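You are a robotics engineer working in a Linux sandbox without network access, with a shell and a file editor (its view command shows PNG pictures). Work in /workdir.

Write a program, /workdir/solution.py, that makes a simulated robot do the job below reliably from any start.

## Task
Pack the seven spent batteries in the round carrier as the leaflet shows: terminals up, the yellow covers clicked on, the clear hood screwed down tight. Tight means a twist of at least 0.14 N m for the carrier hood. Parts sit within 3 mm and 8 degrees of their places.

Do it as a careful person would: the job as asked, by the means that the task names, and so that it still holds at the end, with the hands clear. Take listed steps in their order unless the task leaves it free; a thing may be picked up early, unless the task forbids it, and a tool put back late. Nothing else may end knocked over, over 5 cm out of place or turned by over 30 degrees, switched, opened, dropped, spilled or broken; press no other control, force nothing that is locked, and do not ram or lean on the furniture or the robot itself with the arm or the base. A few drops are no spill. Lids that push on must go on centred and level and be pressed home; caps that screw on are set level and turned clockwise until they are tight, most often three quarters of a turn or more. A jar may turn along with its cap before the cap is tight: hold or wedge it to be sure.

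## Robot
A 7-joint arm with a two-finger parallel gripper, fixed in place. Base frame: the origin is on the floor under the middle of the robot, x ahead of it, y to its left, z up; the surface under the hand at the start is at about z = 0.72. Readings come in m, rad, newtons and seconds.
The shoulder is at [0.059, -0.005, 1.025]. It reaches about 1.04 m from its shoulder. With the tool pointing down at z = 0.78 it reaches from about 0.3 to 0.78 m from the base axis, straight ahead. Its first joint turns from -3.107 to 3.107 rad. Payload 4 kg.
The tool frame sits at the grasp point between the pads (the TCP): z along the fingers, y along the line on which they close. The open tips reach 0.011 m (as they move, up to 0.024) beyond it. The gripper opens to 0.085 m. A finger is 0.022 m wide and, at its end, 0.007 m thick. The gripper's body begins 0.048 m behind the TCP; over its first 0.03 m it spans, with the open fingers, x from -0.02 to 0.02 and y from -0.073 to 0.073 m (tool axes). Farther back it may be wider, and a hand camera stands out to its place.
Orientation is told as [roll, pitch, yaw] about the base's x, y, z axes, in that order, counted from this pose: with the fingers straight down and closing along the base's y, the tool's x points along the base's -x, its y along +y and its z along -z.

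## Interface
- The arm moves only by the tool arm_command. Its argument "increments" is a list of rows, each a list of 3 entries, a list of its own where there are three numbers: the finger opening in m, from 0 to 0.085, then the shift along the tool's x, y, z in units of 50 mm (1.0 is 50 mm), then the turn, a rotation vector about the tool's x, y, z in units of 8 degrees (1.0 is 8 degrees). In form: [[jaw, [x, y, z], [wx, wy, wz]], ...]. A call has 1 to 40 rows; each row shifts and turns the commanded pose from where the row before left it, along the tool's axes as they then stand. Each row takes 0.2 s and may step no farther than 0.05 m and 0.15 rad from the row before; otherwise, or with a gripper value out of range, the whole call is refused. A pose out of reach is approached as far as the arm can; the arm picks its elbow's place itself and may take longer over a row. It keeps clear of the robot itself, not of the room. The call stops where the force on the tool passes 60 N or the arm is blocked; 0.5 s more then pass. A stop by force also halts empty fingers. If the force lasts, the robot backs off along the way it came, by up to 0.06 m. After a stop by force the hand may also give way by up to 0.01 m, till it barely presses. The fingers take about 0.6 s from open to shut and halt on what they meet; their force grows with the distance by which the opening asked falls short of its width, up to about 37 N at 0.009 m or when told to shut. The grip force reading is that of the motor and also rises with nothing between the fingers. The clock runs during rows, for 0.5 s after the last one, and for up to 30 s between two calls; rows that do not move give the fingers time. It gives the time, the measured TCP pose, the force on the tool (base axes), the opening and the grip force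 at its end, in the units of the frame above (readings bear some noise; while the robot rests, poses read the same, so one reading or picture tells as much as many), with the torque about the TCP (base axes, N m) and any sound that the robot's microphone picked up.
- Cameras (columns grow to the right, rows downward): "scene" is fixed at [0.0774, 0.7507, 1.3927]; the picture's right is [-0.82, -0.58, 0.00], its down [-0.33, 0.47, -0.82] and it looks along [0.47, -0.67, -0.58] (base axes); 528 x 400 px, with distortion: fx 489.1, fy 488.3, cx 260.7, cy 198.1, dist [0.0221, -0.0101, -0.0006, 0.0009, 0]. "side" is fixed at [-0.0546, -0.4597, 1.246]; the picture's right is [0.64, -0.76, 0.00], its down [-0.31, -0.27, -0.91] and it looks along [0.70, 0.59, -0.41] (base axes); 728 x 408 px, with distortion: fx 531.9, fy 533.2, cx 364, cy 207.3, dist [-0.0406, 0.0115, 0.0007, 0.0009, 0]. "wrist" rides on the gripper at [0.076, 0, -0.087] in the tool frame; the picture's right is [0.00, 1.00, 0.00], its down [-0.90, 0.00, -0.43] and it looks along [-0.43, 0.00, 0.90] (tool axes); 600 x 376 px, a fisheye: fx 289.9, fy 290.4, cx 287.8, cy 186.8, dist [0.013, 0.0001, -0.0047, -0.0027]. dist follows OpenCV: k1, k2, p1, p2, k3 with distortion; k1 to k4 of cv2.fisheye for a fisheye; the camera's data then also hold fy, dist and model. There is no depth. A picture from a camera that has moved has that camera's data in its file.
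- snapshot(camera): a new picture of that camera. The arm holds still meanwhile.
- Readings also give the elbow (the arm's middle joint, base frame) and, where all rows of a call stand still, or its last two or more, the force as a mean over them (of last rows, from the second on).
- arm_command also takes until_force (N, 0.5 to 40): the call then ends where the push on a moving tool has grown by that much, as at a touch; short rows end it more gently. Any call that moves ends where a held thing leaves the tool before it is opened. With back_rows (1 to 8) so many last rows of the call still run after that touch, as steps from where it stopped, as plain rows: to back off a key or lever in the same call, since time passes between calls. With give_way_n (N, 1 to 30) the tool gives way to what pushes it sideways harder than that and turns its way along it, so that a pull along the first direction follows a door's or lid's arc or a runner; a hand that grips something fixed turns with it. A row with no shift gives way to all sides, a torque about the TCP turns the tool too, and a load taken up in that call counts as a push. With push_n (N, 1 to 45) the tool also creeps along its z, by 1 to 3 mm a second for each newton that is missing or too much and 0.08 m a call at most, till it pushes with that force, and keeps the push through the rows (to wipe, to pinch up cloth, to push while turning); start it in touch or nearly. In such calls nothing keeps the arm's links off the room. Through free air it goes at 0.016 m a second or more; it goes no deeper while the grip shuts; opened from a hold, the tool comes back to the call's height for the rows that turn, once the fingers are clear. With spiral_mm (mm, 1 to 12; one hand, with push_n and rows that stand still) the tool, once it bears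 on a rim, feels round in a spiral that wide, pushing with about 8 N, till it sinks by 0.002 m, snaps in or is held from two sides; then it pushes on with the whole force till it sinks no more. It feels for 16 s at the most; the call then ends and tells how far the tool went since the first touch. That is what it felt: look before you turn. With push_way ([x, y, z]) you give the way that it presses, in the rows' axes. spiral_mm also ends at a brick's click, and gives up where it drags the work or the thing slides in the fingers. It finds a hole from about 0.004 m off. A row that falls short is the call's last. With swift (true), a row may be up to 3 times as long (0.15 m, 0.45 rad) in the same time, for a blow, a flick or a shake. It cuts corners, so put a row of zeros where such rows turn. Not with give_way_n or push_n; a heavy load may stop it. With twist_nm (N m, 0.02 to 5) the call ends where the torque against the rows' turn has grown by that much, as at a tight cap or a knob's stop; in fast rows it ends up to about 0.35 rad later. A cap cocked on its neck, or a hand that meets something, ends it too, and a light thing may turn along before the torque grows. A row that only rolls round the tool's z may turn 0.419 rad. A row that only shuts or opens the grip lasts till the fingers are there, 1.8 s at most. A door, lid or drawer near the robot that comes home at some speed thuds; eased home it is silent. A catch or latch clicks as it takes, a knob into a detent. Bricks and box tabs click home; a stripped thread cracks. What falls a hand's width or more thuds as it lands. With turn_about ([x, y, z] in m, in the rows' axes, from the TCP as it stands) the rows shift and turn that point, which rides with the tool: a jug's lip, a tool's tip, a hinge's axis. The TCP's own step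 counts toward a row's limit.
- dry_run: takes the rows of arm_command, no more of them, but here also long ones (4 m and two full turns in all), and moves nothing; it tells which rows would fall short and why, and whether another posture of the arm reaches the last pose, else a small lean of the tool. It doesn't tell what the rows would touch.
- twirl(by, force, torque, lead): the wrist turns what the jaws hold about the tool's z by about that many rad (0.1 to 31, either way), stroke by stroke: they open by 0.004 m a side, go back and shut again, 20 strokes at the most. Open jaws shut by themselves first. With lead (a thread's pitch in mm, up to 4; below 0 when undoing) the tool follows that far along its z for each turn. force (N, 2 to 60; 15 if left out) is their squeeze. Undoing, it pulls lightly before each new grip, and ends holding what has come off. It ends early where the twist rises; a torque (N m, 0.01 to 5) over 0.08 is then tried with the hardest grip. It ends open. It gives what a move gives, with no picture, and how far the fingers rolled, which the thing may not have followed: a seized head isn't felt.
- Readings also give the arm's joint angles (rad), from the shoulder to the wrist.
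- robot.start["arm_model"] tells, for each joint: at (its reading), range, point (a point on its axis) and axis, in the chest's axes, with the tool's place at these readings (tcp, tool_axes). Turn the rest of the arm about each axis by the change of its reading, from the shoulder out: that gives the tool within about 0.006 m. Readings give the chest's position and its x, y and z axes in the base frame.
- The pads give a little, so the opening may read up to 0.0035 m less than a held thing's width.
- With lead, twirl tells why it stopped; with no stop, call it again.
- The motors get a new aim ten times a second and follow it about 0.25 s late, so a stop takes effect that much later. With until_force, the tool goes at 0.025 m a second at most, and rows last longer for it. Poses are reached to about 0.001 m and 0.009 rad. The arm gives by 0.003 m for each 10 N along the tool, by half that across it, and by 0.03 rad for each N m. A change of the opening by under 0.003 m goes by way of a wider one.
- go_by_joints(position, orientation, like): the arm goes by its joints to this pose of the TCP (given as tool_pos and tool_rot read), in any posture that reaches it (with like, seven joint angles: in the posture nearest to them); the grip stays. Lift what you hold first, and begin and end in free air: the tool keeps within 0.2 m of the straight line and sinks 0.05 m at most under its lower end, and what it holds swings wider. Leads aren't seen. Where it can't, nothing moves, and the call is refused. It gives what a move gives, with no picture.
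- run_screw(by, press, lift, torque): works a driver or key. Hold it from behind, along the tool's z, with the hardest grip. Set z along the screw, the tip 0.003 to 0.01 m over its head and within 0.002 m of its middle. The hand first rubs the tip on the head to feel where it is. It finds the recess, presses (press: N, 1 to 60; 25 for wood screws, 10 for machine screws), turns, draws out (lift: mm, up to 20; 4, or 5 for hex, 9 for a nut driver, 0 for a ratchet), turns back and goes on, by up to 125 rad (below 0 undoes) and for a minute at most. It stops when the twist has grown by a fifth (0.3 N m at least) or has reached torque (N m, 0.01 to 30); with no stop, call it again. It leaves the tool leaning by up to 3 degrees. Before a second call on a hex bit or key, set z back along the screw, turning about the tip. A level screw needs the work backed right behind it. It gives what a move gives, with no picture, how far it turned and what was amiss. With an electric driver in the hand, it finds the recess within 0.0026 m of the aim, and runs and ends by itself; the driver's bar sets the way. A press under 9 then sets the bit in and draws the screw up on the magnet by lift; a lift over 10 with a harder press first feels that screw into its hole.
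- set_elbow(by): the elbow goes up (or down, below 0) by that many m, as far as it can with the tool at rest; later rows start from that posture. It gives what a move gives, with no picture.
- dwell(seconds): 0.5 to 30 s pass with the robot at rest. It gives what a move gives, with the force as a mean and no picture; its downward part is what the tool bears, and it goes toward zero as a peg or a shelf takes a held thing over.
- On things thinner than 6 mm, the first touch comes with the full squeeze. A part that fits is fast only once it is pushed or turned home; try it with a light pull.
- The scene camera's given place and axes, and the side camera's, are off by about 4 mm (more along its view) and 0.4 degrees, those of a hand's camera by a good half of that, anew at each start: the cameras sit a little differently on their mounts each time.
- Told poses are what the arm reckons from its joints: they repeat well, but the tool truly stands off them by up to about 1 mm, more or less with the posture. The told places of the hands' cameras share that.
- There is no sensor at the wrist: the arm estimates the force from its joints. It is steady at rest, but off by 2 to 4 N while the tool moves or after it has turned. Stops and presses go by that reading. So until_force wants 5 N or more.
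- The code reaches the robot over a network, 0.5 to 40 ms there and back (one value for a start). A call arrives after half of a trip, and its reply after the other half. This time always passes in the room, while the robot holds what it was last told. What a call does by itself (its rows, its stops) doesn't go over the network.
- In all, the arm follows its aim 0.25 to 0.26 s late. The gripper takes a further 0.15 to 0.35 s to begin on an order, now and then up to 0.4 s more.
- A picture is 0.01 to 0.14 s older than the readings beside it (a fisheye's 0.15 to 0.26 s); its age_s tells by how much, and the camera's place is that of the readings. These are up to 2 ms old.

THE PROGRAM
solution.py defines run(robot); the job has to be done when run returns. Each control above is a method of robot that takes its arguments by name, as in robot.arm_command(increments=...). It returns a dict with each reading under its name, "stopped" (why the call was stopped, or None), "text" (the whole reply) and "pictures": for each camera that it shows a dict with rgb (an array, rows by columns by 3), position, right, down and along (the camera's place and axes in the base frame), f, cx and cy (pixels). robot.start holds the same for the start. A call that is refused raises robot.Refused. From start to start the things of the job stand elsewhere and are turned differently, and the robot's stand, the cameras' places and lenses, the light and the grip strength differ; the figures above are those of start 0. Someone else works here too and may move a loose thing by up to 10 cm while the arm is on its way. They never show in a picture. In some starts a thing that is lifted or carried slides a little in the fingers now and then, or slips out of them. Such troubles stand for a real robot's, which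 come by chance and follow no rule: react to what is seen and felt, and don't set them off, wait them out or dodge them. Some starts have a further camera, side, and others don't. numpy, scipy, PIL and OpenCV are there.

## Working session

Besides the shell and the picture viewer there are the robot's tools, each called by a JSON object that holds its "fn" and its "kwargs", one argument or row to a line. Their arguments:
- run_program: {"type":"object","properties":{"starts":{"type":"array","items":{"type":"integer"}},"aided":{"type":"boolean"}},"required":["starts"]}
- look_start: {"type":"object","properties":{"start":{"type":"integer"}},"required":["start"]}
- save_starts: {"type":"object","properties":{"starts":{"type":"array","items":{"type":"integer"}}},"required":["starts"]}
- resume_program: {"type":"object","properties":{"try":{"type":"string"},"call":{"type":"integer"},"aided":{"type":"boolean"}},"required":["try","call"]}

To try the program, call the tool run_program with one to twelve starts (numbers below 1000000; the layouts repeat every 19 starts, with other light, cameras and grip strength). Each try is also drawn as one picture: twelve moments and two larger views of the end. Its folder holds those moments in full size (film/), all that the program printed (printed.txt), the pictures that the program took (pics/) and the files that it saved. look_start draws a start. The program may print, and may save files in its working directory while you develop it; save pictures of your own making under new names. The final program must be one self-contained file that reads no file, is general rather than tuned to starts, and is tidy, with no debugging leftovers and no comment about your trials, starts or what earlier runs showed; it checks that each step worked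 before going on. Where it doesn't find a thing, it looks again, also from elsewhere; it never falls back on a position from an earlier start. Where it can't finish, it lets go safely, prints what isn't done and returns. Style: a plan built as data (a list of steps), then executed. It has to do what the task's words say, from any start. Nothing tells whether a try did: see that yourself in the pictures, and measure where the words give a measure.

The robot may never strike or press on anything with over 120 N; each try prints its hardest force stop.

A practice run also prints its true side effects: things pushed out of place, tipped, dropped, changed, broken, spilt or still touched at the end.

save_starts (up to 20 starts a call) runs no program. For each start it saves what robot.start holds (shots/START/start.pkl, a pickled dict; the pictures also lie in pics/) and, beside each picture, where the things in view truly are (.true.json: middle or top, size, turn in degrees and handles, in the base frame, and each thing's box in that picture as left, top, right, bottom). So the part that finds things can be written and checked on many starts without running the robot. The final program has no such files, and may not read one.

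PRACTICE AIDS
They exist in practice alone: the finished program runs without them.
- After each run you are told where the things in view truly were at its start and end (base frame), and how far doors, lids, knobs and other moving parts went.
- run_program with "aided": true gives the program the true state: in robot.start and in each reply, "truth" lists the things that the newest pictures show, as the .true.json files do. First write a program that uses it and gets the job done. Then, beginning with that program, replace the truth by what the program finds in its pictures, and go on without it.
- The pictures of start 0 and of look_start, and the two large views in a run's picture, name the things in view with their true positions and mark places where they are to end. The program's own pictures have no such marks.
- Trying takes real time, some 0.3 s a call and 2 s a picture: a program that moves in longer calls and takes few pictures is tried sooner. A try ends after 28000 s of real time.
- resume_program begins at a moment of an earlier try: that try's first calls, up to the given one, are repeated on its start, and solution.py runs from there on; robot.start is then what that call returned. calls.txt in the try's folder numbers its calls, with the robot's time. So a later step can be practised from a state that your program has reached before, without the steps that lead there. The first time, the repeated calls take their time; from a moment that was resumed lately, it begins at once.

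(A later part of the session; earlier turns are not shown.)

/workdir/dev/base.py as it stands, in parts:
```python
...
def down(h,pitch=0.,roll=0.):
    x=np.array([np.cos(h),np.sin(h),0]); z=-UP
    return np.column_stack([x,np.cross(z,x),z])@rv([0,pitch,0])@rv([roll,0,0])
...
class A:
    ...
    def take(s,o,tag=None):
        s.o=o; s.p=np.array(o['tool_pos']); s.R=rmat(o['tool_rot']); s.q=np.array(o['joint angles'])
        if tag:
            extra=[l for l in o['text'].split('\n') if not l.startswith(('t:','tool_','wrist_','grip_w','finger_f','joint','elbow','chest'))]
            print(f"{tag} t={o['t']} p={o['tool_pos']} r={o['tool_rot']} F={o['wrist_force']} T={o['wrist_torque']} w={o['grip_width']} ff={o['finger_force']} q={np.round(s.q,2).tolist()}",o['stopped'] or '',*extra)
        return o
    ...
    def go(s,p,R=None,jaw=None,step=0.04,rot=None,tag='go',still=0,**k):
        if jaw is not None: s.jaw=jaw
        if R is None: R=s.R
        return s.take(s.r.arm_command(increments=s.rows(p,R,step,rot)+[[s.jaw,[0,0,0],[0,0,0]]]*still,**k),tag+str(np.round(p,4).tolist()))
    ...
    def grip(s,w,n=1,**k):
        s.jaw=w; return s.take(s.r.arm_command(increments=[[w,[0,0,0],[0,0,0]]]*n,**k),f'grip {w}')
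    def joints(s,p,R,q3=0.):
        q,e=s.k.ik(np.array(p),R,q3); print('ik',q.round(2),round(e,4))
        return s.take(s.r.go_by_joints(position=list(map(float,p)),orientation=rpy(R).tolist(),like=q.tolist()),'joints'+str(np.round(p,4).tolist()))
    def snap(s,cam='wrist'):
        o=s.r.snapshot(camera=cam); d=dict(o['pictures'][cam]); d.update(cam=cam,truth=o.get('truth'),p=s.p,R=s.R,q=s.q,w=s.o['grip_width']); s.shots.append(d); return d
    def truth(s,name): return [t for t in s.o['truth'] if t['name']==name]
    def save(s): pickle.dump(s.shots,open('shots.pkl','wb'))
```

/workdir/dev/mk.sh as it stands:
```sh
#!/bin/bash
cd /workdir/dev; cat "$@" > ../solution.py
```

View /workdir/v/a.png

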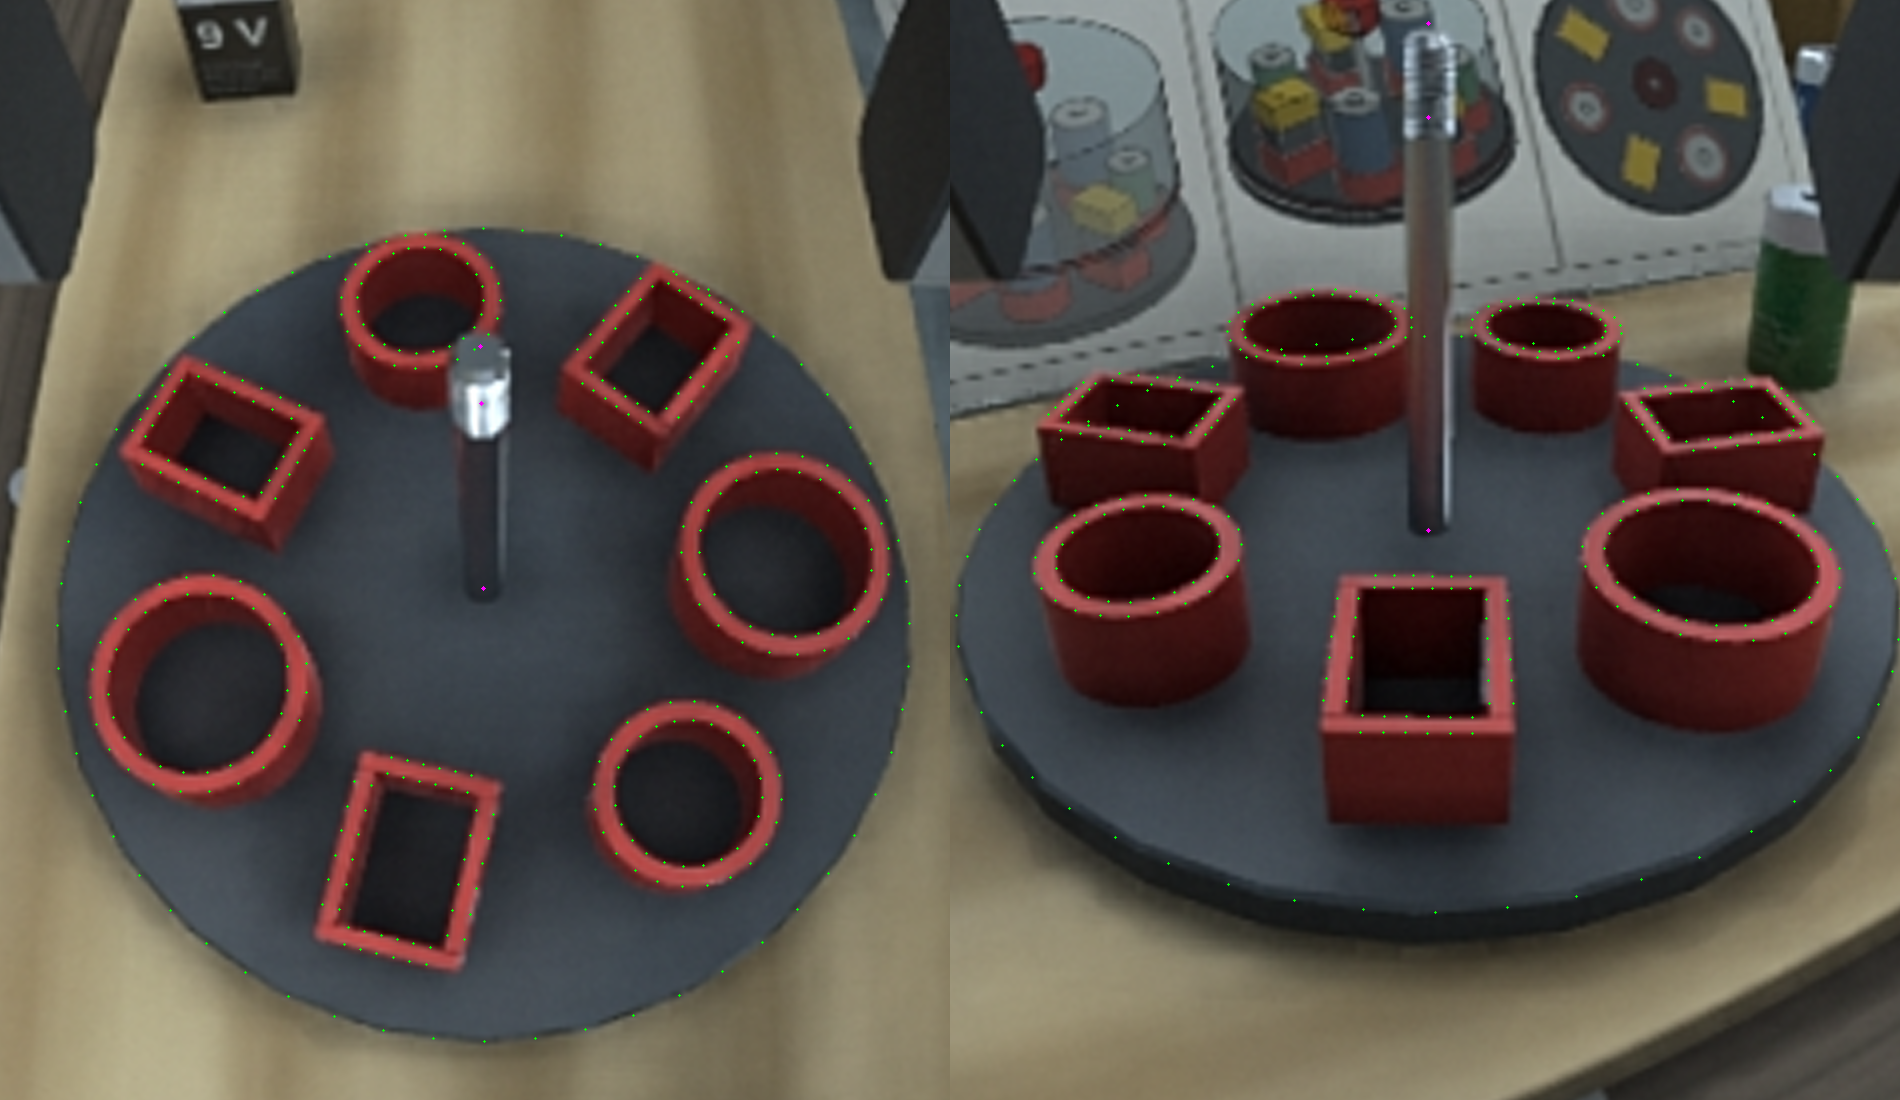

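```bash
cd /workdir/dev; cat > e2.py <<'E'
def near(a,name,p):
    return min(a.truth(name),key=lambda t:np.linalg.norm(np.array(t['centre'][:2])-p[:2]))
def wrap(x): return (x+np.pi)%(2*np.pi)-np.pi
def travel(a,p,h,z=0.89,jaw=None):
    a.go(np.r_[a.p[:2],z],tag='up')
    h0=np.arctan2(a.R[1,0],a.R[0,0]); az0=np.arctan2(a.p[1],a.p[0]-.06); az=np.arctan2(p[1],p[0]-.06)
    a.joints(np.r_[p[:2],z],down(h))
def pick(a,name,near_p,h,w,dz):
    t=near(a,name,np.array(near_p)); p=np.array(t['centre']); p[2]=t['foot_top_z'][0]+dz
    if h is None: h=np.radians(t['yaw'])
    travel(a,p,h); a.go(p+[0,0,0.06],down(h),jaw=w+0.02,still=2); a.snap(); a.go(p,down(h),still=1); a.grip(0.0); a.snap()
    a.go(p+[0,0,0.05],still=2); a.snap(); return t
def place(a,name,p,h,clear,force,w,off=(0,0)):
    p=np.array(p)+np.r_[off,0]
    travel(a,p,h); a.go(p+[0,0,clear+0.004],down(h),still=1);a.go(p+[0,0,clear+0.004],down(h),still=2); a.snap(); print(near(a,name,p))
    a.go(p-[0,0,0.004],down(h),step=0.003,until_force=8,tag='touch'); a.snap(); print(near(a,name,p))
    if a.p[2]>p[2]+0.004:
        a.take(a.r.arm_command(increments=[[0.0,[0,0,0],[0,0,0]]]*5,push_n=force,spiral_mm=4),'spiral')
    else:
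        a.take(a.r.arm_command(increments=[[0.0,[0,0,0],[0,0,0]]]*10,push_n=force),'push')
    a.snap(); print(near(a,name,p))
    a.grip(w+0.008); a.go(a.p+[0,0,0.06],still=2); a.snap(); print(near(a,name,p))
def run(robot):
    a=A(robot); c=np.array([0.585,0.08,0.737])
    def sock(i):
        t=2*np.pi*i/7; return c+0.057*np.array([np.cos(t),np.sin(t),0]),t
    try:
        pick(a,'large battery',[0.535,-0.1],-2.6,0.033,0.055)
        p,t=sock(4); place(a,'large battery',p+[0,0,0.055],t,0.02,20,0.033)
        pick(a,'medium battery',[0.624,-0.043],-2.6,0.026,0.048)
        p,t=sock(2); place(a,'medium battery',p+[0,0,0.048],t,0.02,20,0.026,off=(0.002,0))
        pick(a,'block battery',[0.585,-0.126],None,0.018,0.048)
        p,t=sock(5); place(a,'block battery',p+[0,0,0.048],t,0.02,20,0.018)
        pick(a,'terminal cover',[0.604,-0.302],None,0.022,0.027)
        p,t=sock(5); place(a,'terminal cover',p+[0,0,0.036+0.027],t,0.015,20,0.022)
    finally: a.save()
E
./mk.sh base.py e2.py
```

```text
(no output)
```

{"fn": "run_program", "kwargs": {
  "starts": [1],
  "aided": true
}}

```text
start 1: the program ran to its end; ended at 170 s after 84 calls; force stops 0; side effects: none; picture: runs/005_start1/film.png
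truly, at the start (base frame, m): large battery middle [0.535, -0.1, 0.76], turned 36.0 degrees; block battery middle [0.517, -0.246, 0.744], turned -15.0 degrees; medium battery middle [0.672, -0.208, 0.754], turned 61.0 degrees; block battery middle [0.585, -0.126, 0.753], turned -91.0 degrees; large battery middle [0.779, -0.197, 0.751], turned 134.0 degrees; block battery middle [0.522, 0.227, 0.753], turned 2.0 degrees; medium battery middle [0.624, -0.043, 0.754], turned 74.0 degrees; terminal cover middle [0.739, -0.253, 0.728], turned -168.0 degrees; terminal cover middle [0.472, -0.163, 0.735], turned -50.0 degrees; terminal cover middle [0.604, -0.302, 0.728], turned 136.0 degrees; carrier hood middle [0.57, 0.384, 0.779], turned -76.0 degrees; battery carrier middle [0.585, 0.08, 0.779], turned -90.0 degrees; battery board middle [0.585, 0.08, 0.724], turned -90.0 degrees; leaflet middle [0.8, 0.08, 0.853], turned -90.0 degrees; plain carton top front flap middle [0.95, -0.114, 0.944], turned to 2.0 degrees (shut 90.0, open 0.0); plain carton middle [0.949, -0.114, 0.816], turned -106.0 degrees
truly, at the end (base frame, m): large battery middle [0.533, -0.094, 0.76], turned 43.0 degrees; block battery middle [0.517, -0.246, 0.744], turned -15.0 degrees; medium battery middle [0.672, -0.208, 0.754], turned 61.0 degrees; block battery middle [0.613, -0.02, 0.744], turned -110.0 degrees; large battery middle [0.779, -0.197, 0.751], turned 134.0 degrees; block battery middle [0.522, 0.227, 0.753], turned 2.0 degrees; medium battery middle [0.63, 0.281, 0.742], turned 96.0 degrees; terminal cover middle [0.739, -0.253, 0.728], turned -168.0 degrees; terminal cover middle [0.472, -0.163, 0.735], turned -50.0 degrees; terminal cover middle [0.62, -0.293, 0.728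], turned 132.0 degrees; carrier hood middle [0.57, 0.39, 0.779], turned -76.0 degrees; battery carrier middle [0.572, 0.075, 0.779], turned -90.0 degrees; battery board middle [0.585, 0.08, 0.724], turned -90.0 degrees; leaflet middle [0.8, 0.08, 0.853], turned -90.0 degrees; plain carton middle [0.949, -0.114, 0.816], turned -106.0 degrees; foil-lined carton middle [0.954, 0.044, 0.801], turned -93.0 degrees
truly, parts that move: plain carton top front flap turns from 90 (shut) to 0 (open) degrees: 2 at the start, 2 to 2 on the way, 2 at the end; plain carton tape length turns from 0 (shut) to 165 (open) degrees: -90 at the start, -90 to -90 on the way, -90 at the end; green-marked carton top front flap turns from 90 (shut) to 0 (open) degrees: -1 at the start, -1 to -1 on the way, -1 at the end; green-marked carton tape length turns from 0 (shut) to 165 (open) degrees: -90 at the start, -90 to -90 on the way, -90 at the end; small carton top front flap turns from 90 (shut) to 0 (open) degrees: 48.2 at the start, 48.2 to 48.2 on the way, 48.2 at the end; small carton tape length turns from 0 (shut) to 165 (open) degrees: -90 at the start, -90 to -90 on the way, -90 at the end; small carton top left flap turns from 90 (shut) to 0 (open) degrees: -12 at the start, -12 to -12 on the way, -12 at the end
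he measured one heard: thud stopped: the held thing left the tool; the commanded pose is now the measured one
go[0.5723, 0.0244, 0.819] t=141.1 p=[0.5815, -0.0413, 0.8333] r=[-0.005, 0.0, 0.775] F=[-3.1, 4.8, -2.8] T=[-0.91, -0.34, 0.07] w=0.0 ff=17.5 q=[-0.64, 1.56, -1.9, 1.5, 1.59, 1.9, 3.06]  out of reach, approached as far as the arm can: row 15 (row 15: joint 7 at its end (1 is at the shoulder); short by 0.004 m and 0.035 rad)
go[0.5723, 0.0244, 0.819] t=141.8 p=[0.5813, -0.041, 0.8335] r=[-0.005, 0.002, 0.775] F=[-2.7, 4.8, -2.6] T=[-0.75, -0.21, 0.13] w=0.0 ff=17.6 q=[-0.64, 1.56, -1.9, 1.5, 1.59, 1.9, 3.06]  out of reach, approached as far as the arm can: row 1 (row 1: joint 7 at its end (1 is at the shoulder); short by 0.014 m and 0.122 rad)
{'name': 'terminal cover', 'centre': [0.472, -0.163, 0.734], 'size': [0.031, 0.022, 0.016], 'yaw': -50.0, 'tilt': 22, 'foot_top_z': [0.72, 0.749]}
touch[0.5723, 0.0244, 0.796] t=145.6 p=[0.5712, -0.0362, 0.821] r=[0.005, 0.007, 0.808] F=[-0.7, -0.4, 0.1] T=[0.06, -0.36, -0.06] w=0.0 ff=17.9 q=[-0.63, 1.63, -1.96, 1.54, 1.64, 1.97, 3.06]  out of reach, approached as far as the arm can: row 16 (row 16: joint 7 at its end (1 is at the shoulder); short by 0.003 m and 0.017 rad)
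{'name': 'terminal cover', 'centre': [0.472, -0.163, 0.734], 'size': [0.031, 0.022, 0.016], 'yaw': -50.0, 'tilt': 22, 'foot_top_z': [0.72, 0.749]}
spiral t=166.7 p=[0.5735, -0.0338, 0.7528] r=[0.009, 0.002, 0.808] F=[-3.8, 2.9, 7.5] T=[0.08, -0.2, 0.07] w=0.0 ff=19.8 q=[-0.67, 1.68, -1.8, 1.57, 1.68, 1.8, 3.07]  mean force: [-1.46, 0.1, 6.6] out of reach, approached as far as the arm can: row 5 (row 5: joint 7 at its end (1 is at the shoulder); short by 0.0 m and 0.0 rad) the tool went since the first touch: [0.0032, 0.0033, 0.0]
{'name': 'terminal cover', 'centre': [0.472, -0.163, 0.734], 'size': [0.031, 0.022, 0.016], 'yaw': -50.0, 'tilt': 22, 'foot_top_z': [0.72, 0.749]}
grip 0.03 t=168.2 p=[0.5734, -0.035, 0.7527] r=[0.007, 0.003, 0.808] F=[-1.0, -3.7, 0.2] T=[-0.01, -0.11, -0.14] w=0.0296 ff=0.0 q=[-0.67, 1.68, -1.8, 1.57, 1.68, 1.8, 3.07]  mean force: [-0.72, -1.87, 0.01]
go[0.5734, -0.035, 0.8127] t=169.5 p=[0.5741, -0.0345, 0.8095] r=[0.007, 0.005, 0.808] F=[0.3, -0.9, 0.1] T=[0.01, 0.04, -0.13] w=0.03 ff=0.1 q=[-0.65, 1.6, -1.88, 1.54, 1.61, 1.88, 3.07]  mean force: [-0.21, -1.32, 0.52]
{'name': 'terminal cover', 'centre': [0.472, -0.163, 0.735], 'size': [0.031, 0.022, 0.016], 'yaw': -50.0, 'tilt': 22, 'foot_top_z': [0.72, 0.749]}
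```

```bash
cd /workdir; cut -c1-330 runs/005_start1/printed.txt | sed 's/ T=\[[^]]*\]//; s/mean force: [^]]*\]//; s/.size.: [^]]*\], //' | head -60
```

```text
up[0.5318, -0.1129, 0.89] t=1.1 p=[0.5313, -0.1132, 0.8894] r=[0.0, 0.0, 0.0] F=[-0.1, -1.0, -1.0] w=0.0852 ff=0.1 q=[0.19, 0.64, 0.69, 1.63, -0.45, 1.04, -2.51] 
ik [-0.21  0.57  0.    1.61  0.    0.96 -2.39] 0.0
joints[0.535, -0.1, 0.89] t=3.5 p=[0.5349, -0.1001, 0.8903] r=[0.0, -0.002, 0.543] F=[1.0, -2.0, -0.1] w=0.0852 ff=0.1 q=[-0.2, 0.57, 0.02, 1.61, -0.01, 0.96, -2.38] 
go[0.535, -0.1, 0.844] t=4.8 p=[0.5348, -0.0998, 0.8439] r=[0.002, -0.002, 0.543] F=[1.0, -1.2, -0.1] w=0.0532 ff=0.0 q=[-0.19, 0.64, 0.03, 1.66, -0.02, 0.84, -2.37]  
go[0.535, -0.1, 0.784] t=6.0 p=[0.5348, -0.1007, 0.7837] r=[0.0, 0.005, 0.543] F=[1.7, -1.6, 0.8] w=0.0532 ff=0.0 q=[-0.2, 0.74, 0.02, 1.7, -0.01, 0.7, -2.38] 
grip 0.0 t=7.3 p=[0.5346, -0.1006, 0.7835] r=[0.0, 0.005, 0.543] F=[1.2, -1.4, 0.2] w=0.0332 ff=30.0 q=[-0.2, 0.74, 0.02, 1.7, -0.01, 0.7, -2.38]  
go[0.535, -0.1, 0.834] t=8.6 p=[0.5349, -0.0995, 0.8345] r=[0.0, 0.005, 0.543] F=[0.8, -1.3, 0.3] w=0.0 ff=24.0 q=[-0.19, 0.65, 0.03, 1.66, -0.02, 0.83, -2.37]  
up[0.5349, -0.0995, 0.89] t=9.3 p=[0.5355, -0.0992, 0.8351] r=[-0.002, 0.005, 0.543] F=[0.9, -1.9, 1.3] w=0.0 ff=23.6 q=[-0.18, 0.65, 0.04, 1.66, -0.02, 0.83, -2.37] stopped in row 1: the held thing left the tool; the commanded pose is now the measured one stopped in row 1: the held thing left the tool; the
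ik [ 0.11  0.55  0.    1.64  0.    0.95 -2.81] 0.0
joints[0.5336, 0.0553, 0.89] t=11.2 p=[0.5338, 0.0552, 0.8902] r=[-0.003, 0.002, 0.452] F=[0.6, -1.0, 0.2] w=0.0 ff=23.8 q=[0.15, 0.55, 0.06, 1.64, -0.03, 0.95, -2.78] 
go[0.5336, 0.0553, 0.816] t=12.3 p=[0.5333, 0.0559, 0.8157] r=[0.0, -0.002, 0.443] F=[0.9, -1.9, 0.5] w=0.0 ff=24.3 q=[0.14, 0.67, 0.04, 1.72, -0.04, 0.75, -2.78] 
go[0.5336, 0.0553, 0.816] t=13.4 p=[0.534, 0.0551, 0.8159] r=[0.0, -0.002, 0.452] F=[1.2, -1.0, 0.7] w=0.0 ff=24.6 q=[0.13, 0.67, 0.04, 1.72, -0.03, 0.75, -2.77]  
{'name': 'large battery', 'centre': [0.533, -0.094, 0.76], 'yaw': 43.0, 'tilt': 0, 'foot_top_z': [0.729, 0.79]}
touch[0.5336, 0.0553, 0.788] t=15.9 p=[0.5337, 0.0547, 0.7879] r=[0.0, -0.002, 0.452] F=[0.5, -1.0, -0.8] w=0.0 ff=24.2 q=[0.14, 0.72, 0.04, 1.74, -0.04, 0.68, -2.76] 
{'name': 'large battery', 'centre': [0.533, -0.094, 0.76], 'yaw': 43.0, 'tilt': 0, 'foot_top_z': [0.729, 0.79]}
push t=18.4 p=[0.5337, 0.0551, 0.7627] r=[0.0, -0.002, 0.452] F=[-6.5, -0.6, 19.6] w=0.0 ff=19.8 q=[0.14, 0.77, 0.04, 1.75, -0.05, 0.62, -2.76]  
{'name': 'large battery', 'centre': [0.533, -0.094, 0.76], 'yaw': 43.0, 'tilt': 0, 'foot_top_z': [0.729, 0.79]}
grip 0.041 t=24.5 p=[0.5343, 0.0552, 0.7642] r=[0.0, 0.0, 0.45] F=[-1.5, -1.3, 2.6] w=0.0192 ff=0.0 q=[0.14, 0.77, 0.05, 1.74, -0.06, 0.63, -2.76]  
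go[0.5343, 0.0552, 0.8242] t=25.8 p=[0.5337, 0.0547, 0.8128] r=[0.0, -0.002, 0.45] F=[-0.1, 0.0, 0.3] w=0.0408 ff=0.1 q=[0.15, 0.67, 0.06, 1.72, -0.06, 0.74, -2.75]  
{'name': 'large battery', 'centre': [0.533, -0.094, 0.76], 'yaw': 43.0, 'tilt': 0, 'foot_top_z': [0.729, 0.79]}
up[0.5337, 0.0547, 0.89] t=26.9 p=[0.5339, 0.0551, 0.8898] r=[0.0, -0.002, 0.45] F=[-1.3, -0.2, -1.2] w=0.0408 ff=0.1 q=[0.15, 0.55, 0.06, 1.64, -0.04, 0.95, -2.77] 
ik [-0.08  0.74  0.    1.29  0.    1.12 -2.52] 0.0
joints[0.624, -0.043, 0.89] t=28.4 p=[0.6237, -0.0433, 0.8899] r=[0.003, 0.002, 0.543] F=[-0.5, 0.2, -1.0] w=0.0408 ff=0.1 q=[-0.05, 0.74, 0.06, 1.28, -0.05, 1.13, -2.48] 
go[0.624, -0.043, 0.837] t=30.2 p=[0.6248, -0.0429, 0.8372] r=[-0.004, -0.004, 0.543] F=[0.5, 0.7, -0.7] w=0.046 ff=0.1 q=[-0.06, 0.8, 0.04, 1.35, -0.04, 0.99, -2.5]  
go[0.624, -0.043, 0.777] t=31.4 p=[0.6233, -0.0429, 0.7768] r=[0.0, 0.002, 0.534] F=[-0.8, -0.7, -0.7] w=0.046 ff=0.0 q=[-0.05, 0.89, 0.05, 1.39, -0.05, 0.87, -2.49] 
grip 0.0 t=32.5 p=[0.6232, -0.043, 0.7768] r=[0.0, 0.002, 0.534] F=[-0.4, -0.6, -0.4] w=0.0256 ff=29.9 q=[-0.05, 0.89, 0.05, 1.39, -0.05, 0.87, -2.49]  
go[0.624, -0.043, 0.827] t=33.8 p=[0.6242, -0.0428, 0.8272] r=[0.0, 0.002, 0.534] F=[-0.1, 0.7, -1.4] w=0.0256 ff=30.0 q=[-0.06, 0.82, 0.04, 1.35, -0.03, 0.98, -2.51]  
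up[0.6242, -0.0428, 0.89] t=34.7 p=[0.6241, -0.0428, 0.8902] r=[0.002, 0.004, 0.534] F=[-0.7, -0.4, -2.0] w=0.0256 ff=30.2 q=[-0.05, 0.74, 0.05, 1.28, -0.04, 1.13, -2.5] 
ik [0.26 0.66 0.   1.43 0.   1.05 1.54] 0.0
joints[0.5743, 0.1356, 0.89] t=47.0 p=[0.574, 0.1356, 0.8905] r=[0.0, -0.002, -1.347] F=[1.4, -1.5, 0.0] w=0.0256 ff=29.8 q=[0.23, 0.66, -0.04, 1.43, 0.03, 1.05, 1.51] 
go[0.5743, 0.1356, 0.809] t=48.3 p=[0.5746, 0.1353, 0.8087] r=[0.0, -0.002, -1.349] F=[0.1, -1.6, 0.5] w=0.0256 ff=30.3 q=[0.24, 0.78, -0.03, 1.51, 0.03, 0.85, 1.52] 
go[0.5743, 0.1356, 0.809] t=49.4 p=[0.5741, 0.1362, 0.8082] r=[-0.001, 0.004, -1.342] F=[1.1, -1.4, 0.2] w=0.0256 ff=29.6 q=[0.23, 0.78, -0.04, 1.51, 0.03, 0.86, 1.52]  
{'name': 'medium battery', 'centre': [0.574, 0.136, 0.785], 'yaw': -33.0, 'tilt': 0, 'foot_top_z': [0.76, 0.81]}
touch[0.5743, 0.1356, 0.781] t=50.9 p=[0.5745, 0.1362, 0.8047] r=[-0.001, 0.004, -1.342] F=[-1.3, 0.1, -0.6] w=0.0256 ff=29.6 q=[0.23, 0.78, -0.04, 1.51, 0.03, 0.85, 1.52] stopped in row 5: the force on the tool changed by as much as was asked; the commanded pose now lies on the row's line, as far along as 
{'name': 'medium battery', 'centre': [0.574, 0.136, 0.782], 'yaw': -33.0, 'tilt': 0, 'foot_top_z': [0.757, 0.807]}
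spiral t=68.0 p=[0.5747, 0.134, 0.8047] r=[0.01, 0.007, -1.344] F=[0.2, 2.0, 6.9] w=0.0256 ff=29.4 q=[0.21, 0.78, -0.06, 1.52, 0.05, 0.83, 1.51]   the tool went since the first touch: [0.0001, -0.0024, 0.0]
{'name': 'medium battery', 'centre': [0.575, 0.134, 0.782], 'yaw': -33.0, 'tilt': 1, 'foot_top_z': [0.757, 0.807]}
grip 0.034 t=69.5 p=[0.5749, 0.1339, 0.8048] r=[0.009, 0.005, -1.344] F=[-1.9, -0.9, -0.5] w=0.0344 ff=0.0 q=[0.21, 0.78, -0.06, 1.52, 0.05, 0.83, 1.51]  
go[0.5749, 0.1339, 0.8648] t=70.8 p=[0.574, 0.1326, 0.8598] r=[0.002, 0.004, -1.344] F=[-1.8, -0.1, 0.3] w=0.0344 ff=0.1 q=[0.21, 0.7, -0.07, 1.47, 0.05, 0.97, 1.51]  
{'name': 'medium battery', 'centre': [0.628, 0.294, 0.742], 'yaw': 94.0, 'tilt': 90, 'foot_top_z': [0.729, 0.755]}
up[0.574, 0.1326, 0.89] t=71.5 p=[0.5738, 0.1324, 0.8904] r=[0.002, 0.004, -1.344] F=[0.5, -0.2, -1.4] w=0.0344 ff=0.1 q=[0.2, 0.66, -0.08, 1.44, 0.05, 1.04, 1.51] 
ik [-0.24  0.68  0.    1.4   0.    1.06 -1.35] 0.0
joints[0.585, -0.126, 0.89] t=80.4 p=[0.585, -0.126, 0.89] r=[0.002, -0.002, 1.555] F=[-0.2, 0.2, -0.2] w=0.0344 ff=0.1 q=[-0.21, 0.68, 0.05, 1.4, -0.04, 1.07, -1.32] 
go[0.585, -0.126, 0.837] t=81.7 p=[0.5855, -0.1258, 0.8373] r=[-0.002, 0.005, 1.555] F=[-1.0, -1.4, 0.6] w=0.0384 ff=0.0 q=[-0.22, 0.75, 0.03, 1.46, -0.02, 0.93, -1.33]  
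go[0.585, -0.126, 0.777] t=82.8 p=[0.5845, -0.1265, 0.7766] r=[0.001, -0.003, 1.553] F=[-1.1, -1.4, 0.2] w=0.0384 ff=0.1 q=[-0.22, 0.84, 0.03, 1.5, -0.04, 0.81, -1.32] 
grip 0.0 t=84.0 p=[0.5845, -0.1265, 0.7768] r=[0.001, -0.003, 1.553] F=[-1.4, -0.9, 1.2] w=0.0176 ff=29.3 q=[-0.22, 0.84, 0.03, 1.5, -0.04, 0.81, -1.32]  
go[0.585, -0.126, 0.827] t=85.3 p=[0.5855, -0.1253, 0.827] r=[0.001, -0.003, 1.553] F=[-0.9, -1.2, -0.6] w=0.0176 ff=30.4 q=[-0.22, 0.76, 0.04, 1.46, -0.04, 0.92, -1.32]  
up[0.5855, -0.1253, 0.89] t=86.3 p=[0.5849, -0.1255, 0.8904] r=[0.001, -0.001, 1.553] F=[-0.2, -1.2, -0.5] w=0.0176 ff=30.0 q=[-0.22, 0.68, 0.02, 1.39, -0.02, 1.07, -1.34] 
ik [ 0.05  0.62  0.    1.5   0.    1.01 -1.84] 0.0
joints[0.5723, 0.0244, 0.89] t=88.5 p=[0.5724, 0.0245, 0.8903] r=[-0.002, 0.002, 1.349] F=[-0.2, -1.4, -1.1] w=0.0176 ff=29.9 q=[0.07, 0.62, 0.04, 1.51, -0.02, 1.01, -1.82] 
go[0.5723, 0.0244, 0.809] t=89.8 p=[0.572, 0.0243, 0.8084] r=[0.002, -0.004, 1.341] F=[-0.9, -0.9, -0.9] w=0.0176 ff=29.6 q=[0.07, 0.74, 0.04, 1.59, -0.04, 0.81, -1.81] 
go[0.5723, 0.0244, 0.809] t=90.9 p=[0.5725, 0.0241, 0.8094] r=[0.0, -0.002, 1.344] F=[-0.9, -0.8, -1.0] w=0.0176 ff=29.5 q=[0.07, 0.74, 0.04, 1.59, -0.04, 0.81, -1.81]  
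{'name': 'block battery', 'centre': [0.572, 0.025, 0.786], 'yaw': -103.0, 'tilt': 0, 'foot_top_z': [0.762, 0.81]}
touch[0.5723, 0.0244, 0.781] t=92.4 p=[0.5722, 0.0246, 0.8048] r=[0.002, -0.002, 1.353] F=[1.6, 1.0, 0.5] w=0.0176 ff=30.0 q=[0.07, 0.75, 0.04, 1.59, -0.04, 0.8, -1.8] stopped in row 5: the force on the tool changed by as much as was asked; the commanded pose now lies on the row's line, as far along as the 
{'name': 'block battery', 'centre': [0.572, 0.025, 0.781], 'yaw': -103.0, 'tilt': 0, 'foot_top_z': [0.757, 0.806]}
spiral t=109.5 p=[0.5727, 0.0247, 0.8046] r=[0.002, -0.004, 1.347] F=[-0.5, 2.1, 7.5] w=0.0176 ff=29.7 q=[0.08, 0.75, 0.06, 1.59, -0.07, 0.81, -1.78]   the tool went since the first touch: [0.0004, 0.0001, 0.0]
{'name': 'block battery', 'centre': [0.573, 0.025, 0.781], 'yaw': -103.0, 'tilt': 0, 'foot_top_z': [0.757, 0.805]}
grip 0.026 t=111.1 p=[0.5727, 0.0244, 0.8046] r=[0.002, -0.004, 1.347] F=[-1.5, -0.6, 0.7] w=0.0264 ff=0.1 q=[0.08, 0.75, 0.06, 1.59, -0.07, 0.81, -1.78]  
go[0.5727, 0.0244, 0.8646] t=112.4 p=[0.5715, 0.0247, 0.8607] r=[-0.003, 0.002, 1.347] F=[-0.1, -0.5, -0.3] w=0.0264 ff=0.0 q=[0.1, 0.66, 0.08, 1.55, -0.06, 0.93, -1.79]  
{'name': 'block battery', 'centre': [0.613, -0.019, 0.744], 'yaw': -110.0, 'tilt': 98, 'foot_top_z': [0.728, 0.759]}
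```

View /workdir/runs/005_start1/film.png

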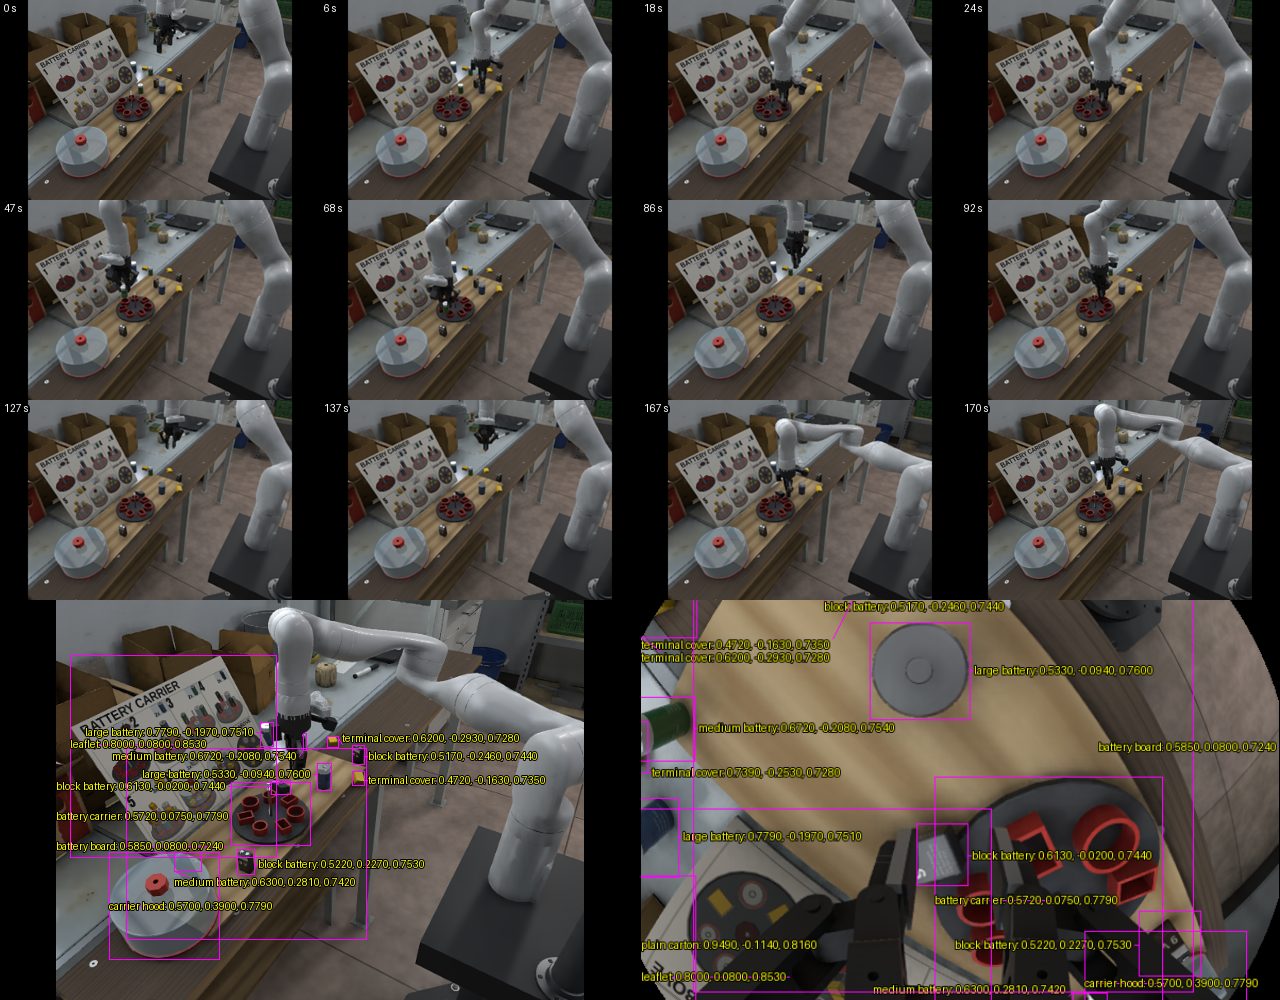

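```bash
cd /workdir; cut -c1-430 runs/005_start1/printed.txt | sed 's/ T=\[[^]]*\]//; s/mean force: [^]]*\]//; s/.size.: [^]]*\], //' | sed -n '61,71p'; grep -m1 'touch.*force on' runs/005_start1/printed.txt | cut -c200-
cd dev; python3 - <<'E'
import re
s=open('base.py').read()
s=s.replace('''print(f"{tag} t={o['t']} p={o['tool_pos']} r={o['tool_rot']} F={o['wrist_force']} T={o['wrist_torque']} w={o['grip_width']} ff={o['finger_force']} q={np.round(s.q,2).tolist()}",o['stopped'] or '',*extra)''',
'''print(f"{tag} t={o['t']} p={o['tool_pos']} r={o['tool_rot']} F={o['wrist_force']} T={o['wrist_torque']} w={o['grip_width']} ff={o['finger_force']}",*[e[:70] for e in extra])''')
s=s.replace("; print('ik',q.round(2),round(e,4))","")
s=s.replace("        if tag:\n","        if tag and (not tag.startswith(('go','up','joints','fine')) or o['stopped'] or 'heard' in o):\n")
open('base.py','w').write(s)
E
cat > e2.py <<'E'
def near(a,name,p):
    return min(a.truth(name),key=lambda t:np.linalg.norm(np.array(t['centre'][:2])-p[:2]))
def tell(a,name,p):
    t=near(a,name,p); c=a.truth('battery carrier'); print('   ',t['centre'],t['yaw'],t['tilt'],t['foot_top_z'],[(x['centre'],x['yaw']) for x in c])
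def travel(a,p,h,z=0.89,jaw=None):
    a.go(np.r_[a.p[:2],z],tag='up')
    a.joints(np.r_[p[:2],z],down(h))
def pick(a,name,near_p,h,w,dz):
    for k in range(3):
        t=near(a,name,np.array(near_p)); p=np.array(t['centre']); p[2]=t['foot_top_z'][0]+dz
        hh=h
        if h is None:
            hh=np.radians(t['yaw'])
            if np.cos(hh-np.arctan2(p[1],p[0]))<-0.95: hh+=np.pi
        travel(a,p,hh); a.go(p+[0,0,0.06],down(hh),jaw=w+0.02,still=2); a.snap(); a.go(p,down(hh),still=1); a.grip(0.0); a.snap()
        a.go(p+[0,0,0.05],still=2); a.snap()
        if a.o['grip_width']>0.005: return t
        a.grip(0.06); a.snap()
    raise SystemError
C=[None]
def sock(a,i):
    c=a.truth('battery carrier')
    if c: C[0]=c[0]
    t=2*np.pi*i/7+np.radians(C[0]['yaw']+90); return np.r_[C[0]['centre'][:2],0.737]+0.057*np.array([np.cos(t),np.sin(t),0]),t
def place(a,name,i,dz,clear,force,w,off=(0,0),flip=0):
    p,h=sock(a,i); p=p+np.r_[off,dz]; h+=flip*np.pi
    travel(a,p,h); a.snap(); p=sock(a,i)[0]+np.r_[off,dz]; assert a.o['grip_width']>0.005
    a.go(p+[0,0,clear+0.004],down(h),still=1);a.go(p+[0,0,clear+0.004],down(h),still=2,tag='hover'); a.snap(); print(name,p); tell(a,name,p)
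    a.go(p-[0,0,0.004],down(h),step=0.003,until_force=6,tag='touch'); a.snap(); tell(a,name,p)
    if a.p[2]>p[2]+0.008:
        a.take(a.r.arm_command(increments=[[0.0,[0,0,0],[0,0,0]]]*5,push_n=force,spiral_mm=4),'spiral')
    else:
        for f in (8,15,force):
            a.take(a.r.arm_command(increments=[[0.0,[0,0,0],[0,0,0]]]*6,push_n=f),'push')
    a.snap(); tell(a,name,p); assert a.p[2]<p[2]+0.008
    a.grip(w+0.008); a.go(a.p+[0,0,0.06],still=2); a.snap(); tell(a,name,p)
def run(robot):
    a=A(robot); a.go([0.55,0.0,1.0]); a.snap(); a.go(a.p); sock(a,0)
    try:
        pick(a,'large battery',[0.536,-0.015],-2.6,0.033,0.055)
        place(a,'large battery',4,0.055,0.02,25,0.033)
        pick(a,'medium battery',[0.65,-0.088],-2.6,0.026,0.048)
        place(a,'medium battery',6,0.048,0.02,25,0.026,off=(0.002,0))
        pick(a,'block battery',[0.557,-0.193],None,0.018,0.048)
        place(a,'block battery',5,0.048,0.02,25,0.018)
        pick(a,'terminal cover',[0.757,-0.178],None,0.022,0.027) if 0 else None
    finally: a.save()
E
./mk.sh base.py e2.py
```

```text
up[0.5715, 0.0247, 0.89] t=113.1 p=[0.5722, 0.0237, 0.8899] r=[-0.005, 0.002, 1.347] F=[0.4, -0.4, -1.3] w=0.0264 ff=0.0 q=[0.1, 0.62, 0.09, 1.51, -0.06, 1.01, -1.79] 
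ik [-0.51  0.87  0.    1.01  0.    1.26  2.88] 0.0
joints[0.604, -0.302, 0.89] t=127.2 p=[0.6039, -0.3016, 0.8901] r=[0.002, 0.0, -0.766] F=[0.2, 1.2, -0.4] w=0.0264 ff=0.1 q=[-0.52, 0.87, -0.03, 1.0, 0.02, 1.26, 2.87] 
go[0.604, -0.302, 0.807] t=128.7 p=[0.604, -0.3029, 0.8068] r=[0.002, 0.002, -0.766] F=[-0.4, 0.2, -0.1] w=0.0424 ff=0.1 q=[-0.53, 0.96, -0.04, 1.1, 0.04, 1.08, 2.86]  
go[0.604, -0.302, 0.747] t=129.8 p=[0.6038, -0.3021, 0.7471] r=[-0.002, -0.004, -0.775] F=[0.1, 0.5, 0.1] w=0.0424 ff=0.1 q=[-0.51, 1.04, -0.01, 1.14, 0.02, 0.96, 2.87] 
grip 0.0 t=131.1 p=[0.6037, -0.3021, 0.747] r=[-0.002, -0.004, -0.775] F=[-0.3, 0.4, 0.1] w=0.0224 ff=29.2 q=[-0.51, 1.04, -0.01, 1.14, 0.02, 0.96, 2.87]  
go[0.604, -0.302, 0.797] t=132.5 p=[0.6038, -0.3014, 0.7968] r=[-0.002, -0.004, -0.775] F=[-0.2, 2.8, -0.4] w=0.0224 ff=29.5 q=[-0.52, 0.97, -0.02, 1.11, 0.02, 1.05, 2.86]  
up[0.6038, -0.3014, 0.89] t=133.6 p=[0.6043, -0.3014, 0.8905] r=[-0.002, -0.004, -0.775] F=[-0.2, 0.8, 0.0] w=0.0224 ff=29.6 q=[-0.52, 0.87, -0.04, 1.01, 0.03, 1.26, 2.85] 
ik [ 0.05  0.62  0.    1.5   0.    1.01 -1.84] 0.0
joints[0.5723, 0.0244, 0.89] t=137.2 p=[0.6117, -0.266, 0.891] r=[-0.002, -0.002, -1.191] F=[-0.5, 0.2, 0.5] w=0.0 ff=18.1 q=[-0.45, 0.85, 0.0, 1.06, 0.0, 1.24, 2.4] the held thing left the tool; the commanded pose is now the measured one heard: thud stopped: the held thing left the tool; the commanded pose is now the measured one
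go[0.5723, 0.0244, 0.819] t=141.1 p=[0.5815, -0.0413, 0.8333] r=[-0.005, 0.0, 0.775] F=[-3.1, 4.8, -2.8] w=0.0 ff=17.5 q=[-0.64, 1.56, -1.9, 1.5, 1.59, 1.9, 3.06]  out of reach, approached as far as the arm can: row 15 (row 15: joint 7 at its end (1 is at the shoulder); short by 0.004 m and 0.035 rad)
ed in row 5: the force on the tool changed by as much as was asked; the commanded pose now lies on the row's line, as far along as the tool got stopped in row 5: the force on the tool changed by as much as was asked; the commanded pose now lies on the row's line, as far along as the tool got
```

{"fn": "run_program", "kwargs": {
  "starts": [0],
  "aided": true
}}

```text
start 0: the program ran to its end; ended at 92 s after 73 calls; force stops 0; side effects: none; picture: runs/006_start0/film.png
truly, at the start (base frame, m): large battery middle [0.536, -0.015, 0.76], turned 144.0 degrees; block battery middle [0.557, -0.193, 0.744], turned 67.0 degrees; medium battery middle [0.601, -0.161, 0.745], turned 98.0 degrees; block battery middle [0.511, 0.117, 0.744], turned -174.0 degrees; large battery middle [0.62, 0.035, 0.76], turned -174.0 degrees; block battery middle [0.736, -0.108, 0.753], turned 89.0 degrees; medium battery middle [0.65, -0.088, 0.754], turned 54.0 degrees; terminal cover middle [0.757, -0.178, 0.728], turned -64.0 degrees; terminal cover middle [0.525, -0.078, 0.735], turned 27.0 degrees; terminal cover middle [0.527, -0.137, 0.732], turned 167.0 degrees; carrier hood middle [0.595, 0.421, 0.779], turned -165.0 degrees
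truly, at the end (base frame, m): large battery middle [0.584, 0.155, 0.77], turned 139.0 degrees; block battery middle [0.623, 0.125, 0.763], turned -103.0 degrees; medium battery middle [0.601, -0.161, 0.745], turned 98.0 degrees; block battery middle [0.511, 0.117, 0.744], turned -174.0 degrees; large battery middle [0.62, 0.035, 0.76], turned -174.0 degrees; block battery middle [0.736, -0.108, 0.753], turned 89.0 degrees; medium battery middle [0.671, 0.136, 0.764], turned 152.0 degrees; terminal cover middle [0.757, -0.178, 0.728], turned -64.0 degrees; terminal cover middle [0.525, -0.078, 0.735], turned 27.0 degrees; terminal cover middle [0.527, -0.137, 0.732], turned 167.0 degrees; carrier hood middle [0.595, 0.421, 0.779], turned -165.0 degrees; battery carrier middle [0.635, 0.18, 0.779], turned -90.0 degrees; battery board middle [0.635, 0.18, 0.724], turned -90.0 degrees; leaflet middle [0.85, 0.18, 0.853], turned -90.0 degrees; plain carton middle [0.999, -0.013, 0.816], turned -106.0 degrees; green-marked carton middle [0.983, 0.311, 0.821], turned -93.0 degrees
truly, parts that move: green-marked carton top front flap turns from 90 (shut) to 0 (open) degrees: -1 at the start, -1 to -1 on the way, -1 at the end; green-marked carton tape length turns from 0 (shut) to 165 (open) degrees: -90 at the start, -90 to -90 on the way, -90 at the end; plain carton top front flap turns from 90 (shut) to 0 (open) degrees: 2 at the start, 2 to 2 on the way, 2 at the end; plain carton tape length turns from 0 (shut) to 165 (open) degrees: -90 at the start, -90 to -90 on the way, -90 at the end; small carton top front flap turns from 90 (shut) to 0 (open) degrees: 48.2 at the start, 48.2 to 48.2 on the way, 48.2 at the end; small carton tape length turns from 0 (shut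) to 165 (open) degrees: -90 at the start, -90 to -90 on the way, -90 at the end
61, 0.811] [([0.635, 0.18, 0.779], -90.0)]
touch[0.6725, 0.1354, 0.781] t=45.0 p=[0.6737, 0.1347, 0.8047] r=[-0.002, -0.005, 2.248] F=[-0.7, -0.1, 0.2] T=[-0.05, -0.03, 0.17] w=0.0255 ff=37.3 stopped in row 5: the force on the tool changed by as much as was aske
    [0.674, 0.135, 0.782] 152.0 0 [0.757, 0.807] [([0.635, 0.18, 0.779], -90.0)]
spiral t=51.0 p=[0.6706, 0.1354, 0.7866] r=[0.002, 0.002, 2.242] F=[-1.2, -0.5, 2.0] T=[0.11, -0.08, 0.24] w=0.0255 ff=36.9 mean force: [-0.93, -0.83, 7.65] the tool went since the first touch: [-0.0031, 0.0004, -0.018] stopped in row 5: it sank and bears again, or is held from two sides; 
    [0.671, 0.135, 0.764] 152.0 0 [0.739, 0.789] [([0.635, 0.18, 0.779], -90.0)]
grip 0.034 t=52.2 p=[0.672, 0.135, 0.7862] r=[0.002, 0.002, 2.242] F=[-0.9, -0.3, 0.5] T=[-0.04, -0.15, 0.15] w=0.0343 ff=0.1 mean force: [-0.53, -0.57, 1.22]
    [0.671, 0.136, 0.764] 152.0 0 [0.739, 0.789] [([0.635, 0.18, 0.779], -90.0)]
grip 0.0 t=66.2 p=[0.5575, -0.1939, 0.7678] r=[-0.002, 0.002, -1.97] F=[-1.0, 0.2, -0.7] T=[-0.12, -0.07, 0.07] w=0.0175 ff=37.1 mean force: [-0.54, 0.36, -0.85]
hover[0.6223, 0.1244, 0.809] t=81.7 p=[0.6224, 0.1246, 0.8092] r=[0.0, 0.0, 1.345] F=[1.2, 0.1, 1.2] T=[-0.13, 0.28, 0.04] w=0.0175 ff=36.6 mean force: [1.12, 0.1, 1.11]
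block battery [0.62231631 0.12442911 0.785     ]
    [0.622, 0.124, 0.786] -103.0 0 [0.762, 0.81] [([0.635, 0.18, 0.779], -90.0)]
touch[0.6223, 0.1244, 0.781] t=84.4 p=[0.6226, 0.1248, 0.7867] r=[0.0, 0.0, 1.345] F=[-1.0, 0.0, -0.5] T=[-0.01, -0.17, 0.19] w=0.0175 ff=36.5 stopped in row 10: the force on the tool changed by as much as was ask
    [0.623, 0.125, 0.763] -103.0 0 [0.739, 0.788] [([0.635, 0.18, 0.779], -90.0)]
push t=86.1 p=[0.6233, 0.1252, 0.7864] r=[-0.002, 0.0, 1.346] F=[-2.1, 0.3, 7.1] T=[-0.13, 0.01, 0.15] w=0.0175 ff=37.0 mean force: [-2.56, -0.11, 6.63]
push t=87.8 p=[0.6234, 0.1253, 0.7863] r=[-0.002, 0.0, 1.347] F=[-4.8, -0.4, 15.2] T=[-0.13, 0.15, 0.15] w=0.0175 ff=36.4 mean force: [-4.61, -0.4, 13.78]
push t=89.5 p=[0.6236, 0.1254, 0.7862] r=[-0.002, 0.0, 1.347] F=[-8.7, -1.0, 24.7] T=[-0.17, 0.19, 0.19] w=0.0175 ff=37.1 mean force: [-8.3, -1.0, 23.13]
    [0.624, 0.125, 0.763] -103.0 0 [0.739, 0.787] [([0.635, 0.18, 0.779], -90.0)]
grip 0.026 t=91.2 p=[0.6246, 0.1256, 0.7856] r=[0.002, 0.002, 1.347] F=[-0.6, 1.3, -1.9] T=[-0.18, -0.07, 0.18] w=0.0262 ff=0.1 mean force: [-0.7, 0.71, -1.52]
    [0.623, 0.125, 0.763] -103.0 0 [0.739, 0.787] [([0.635, 0.18, 0.779], -90.0)]
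```

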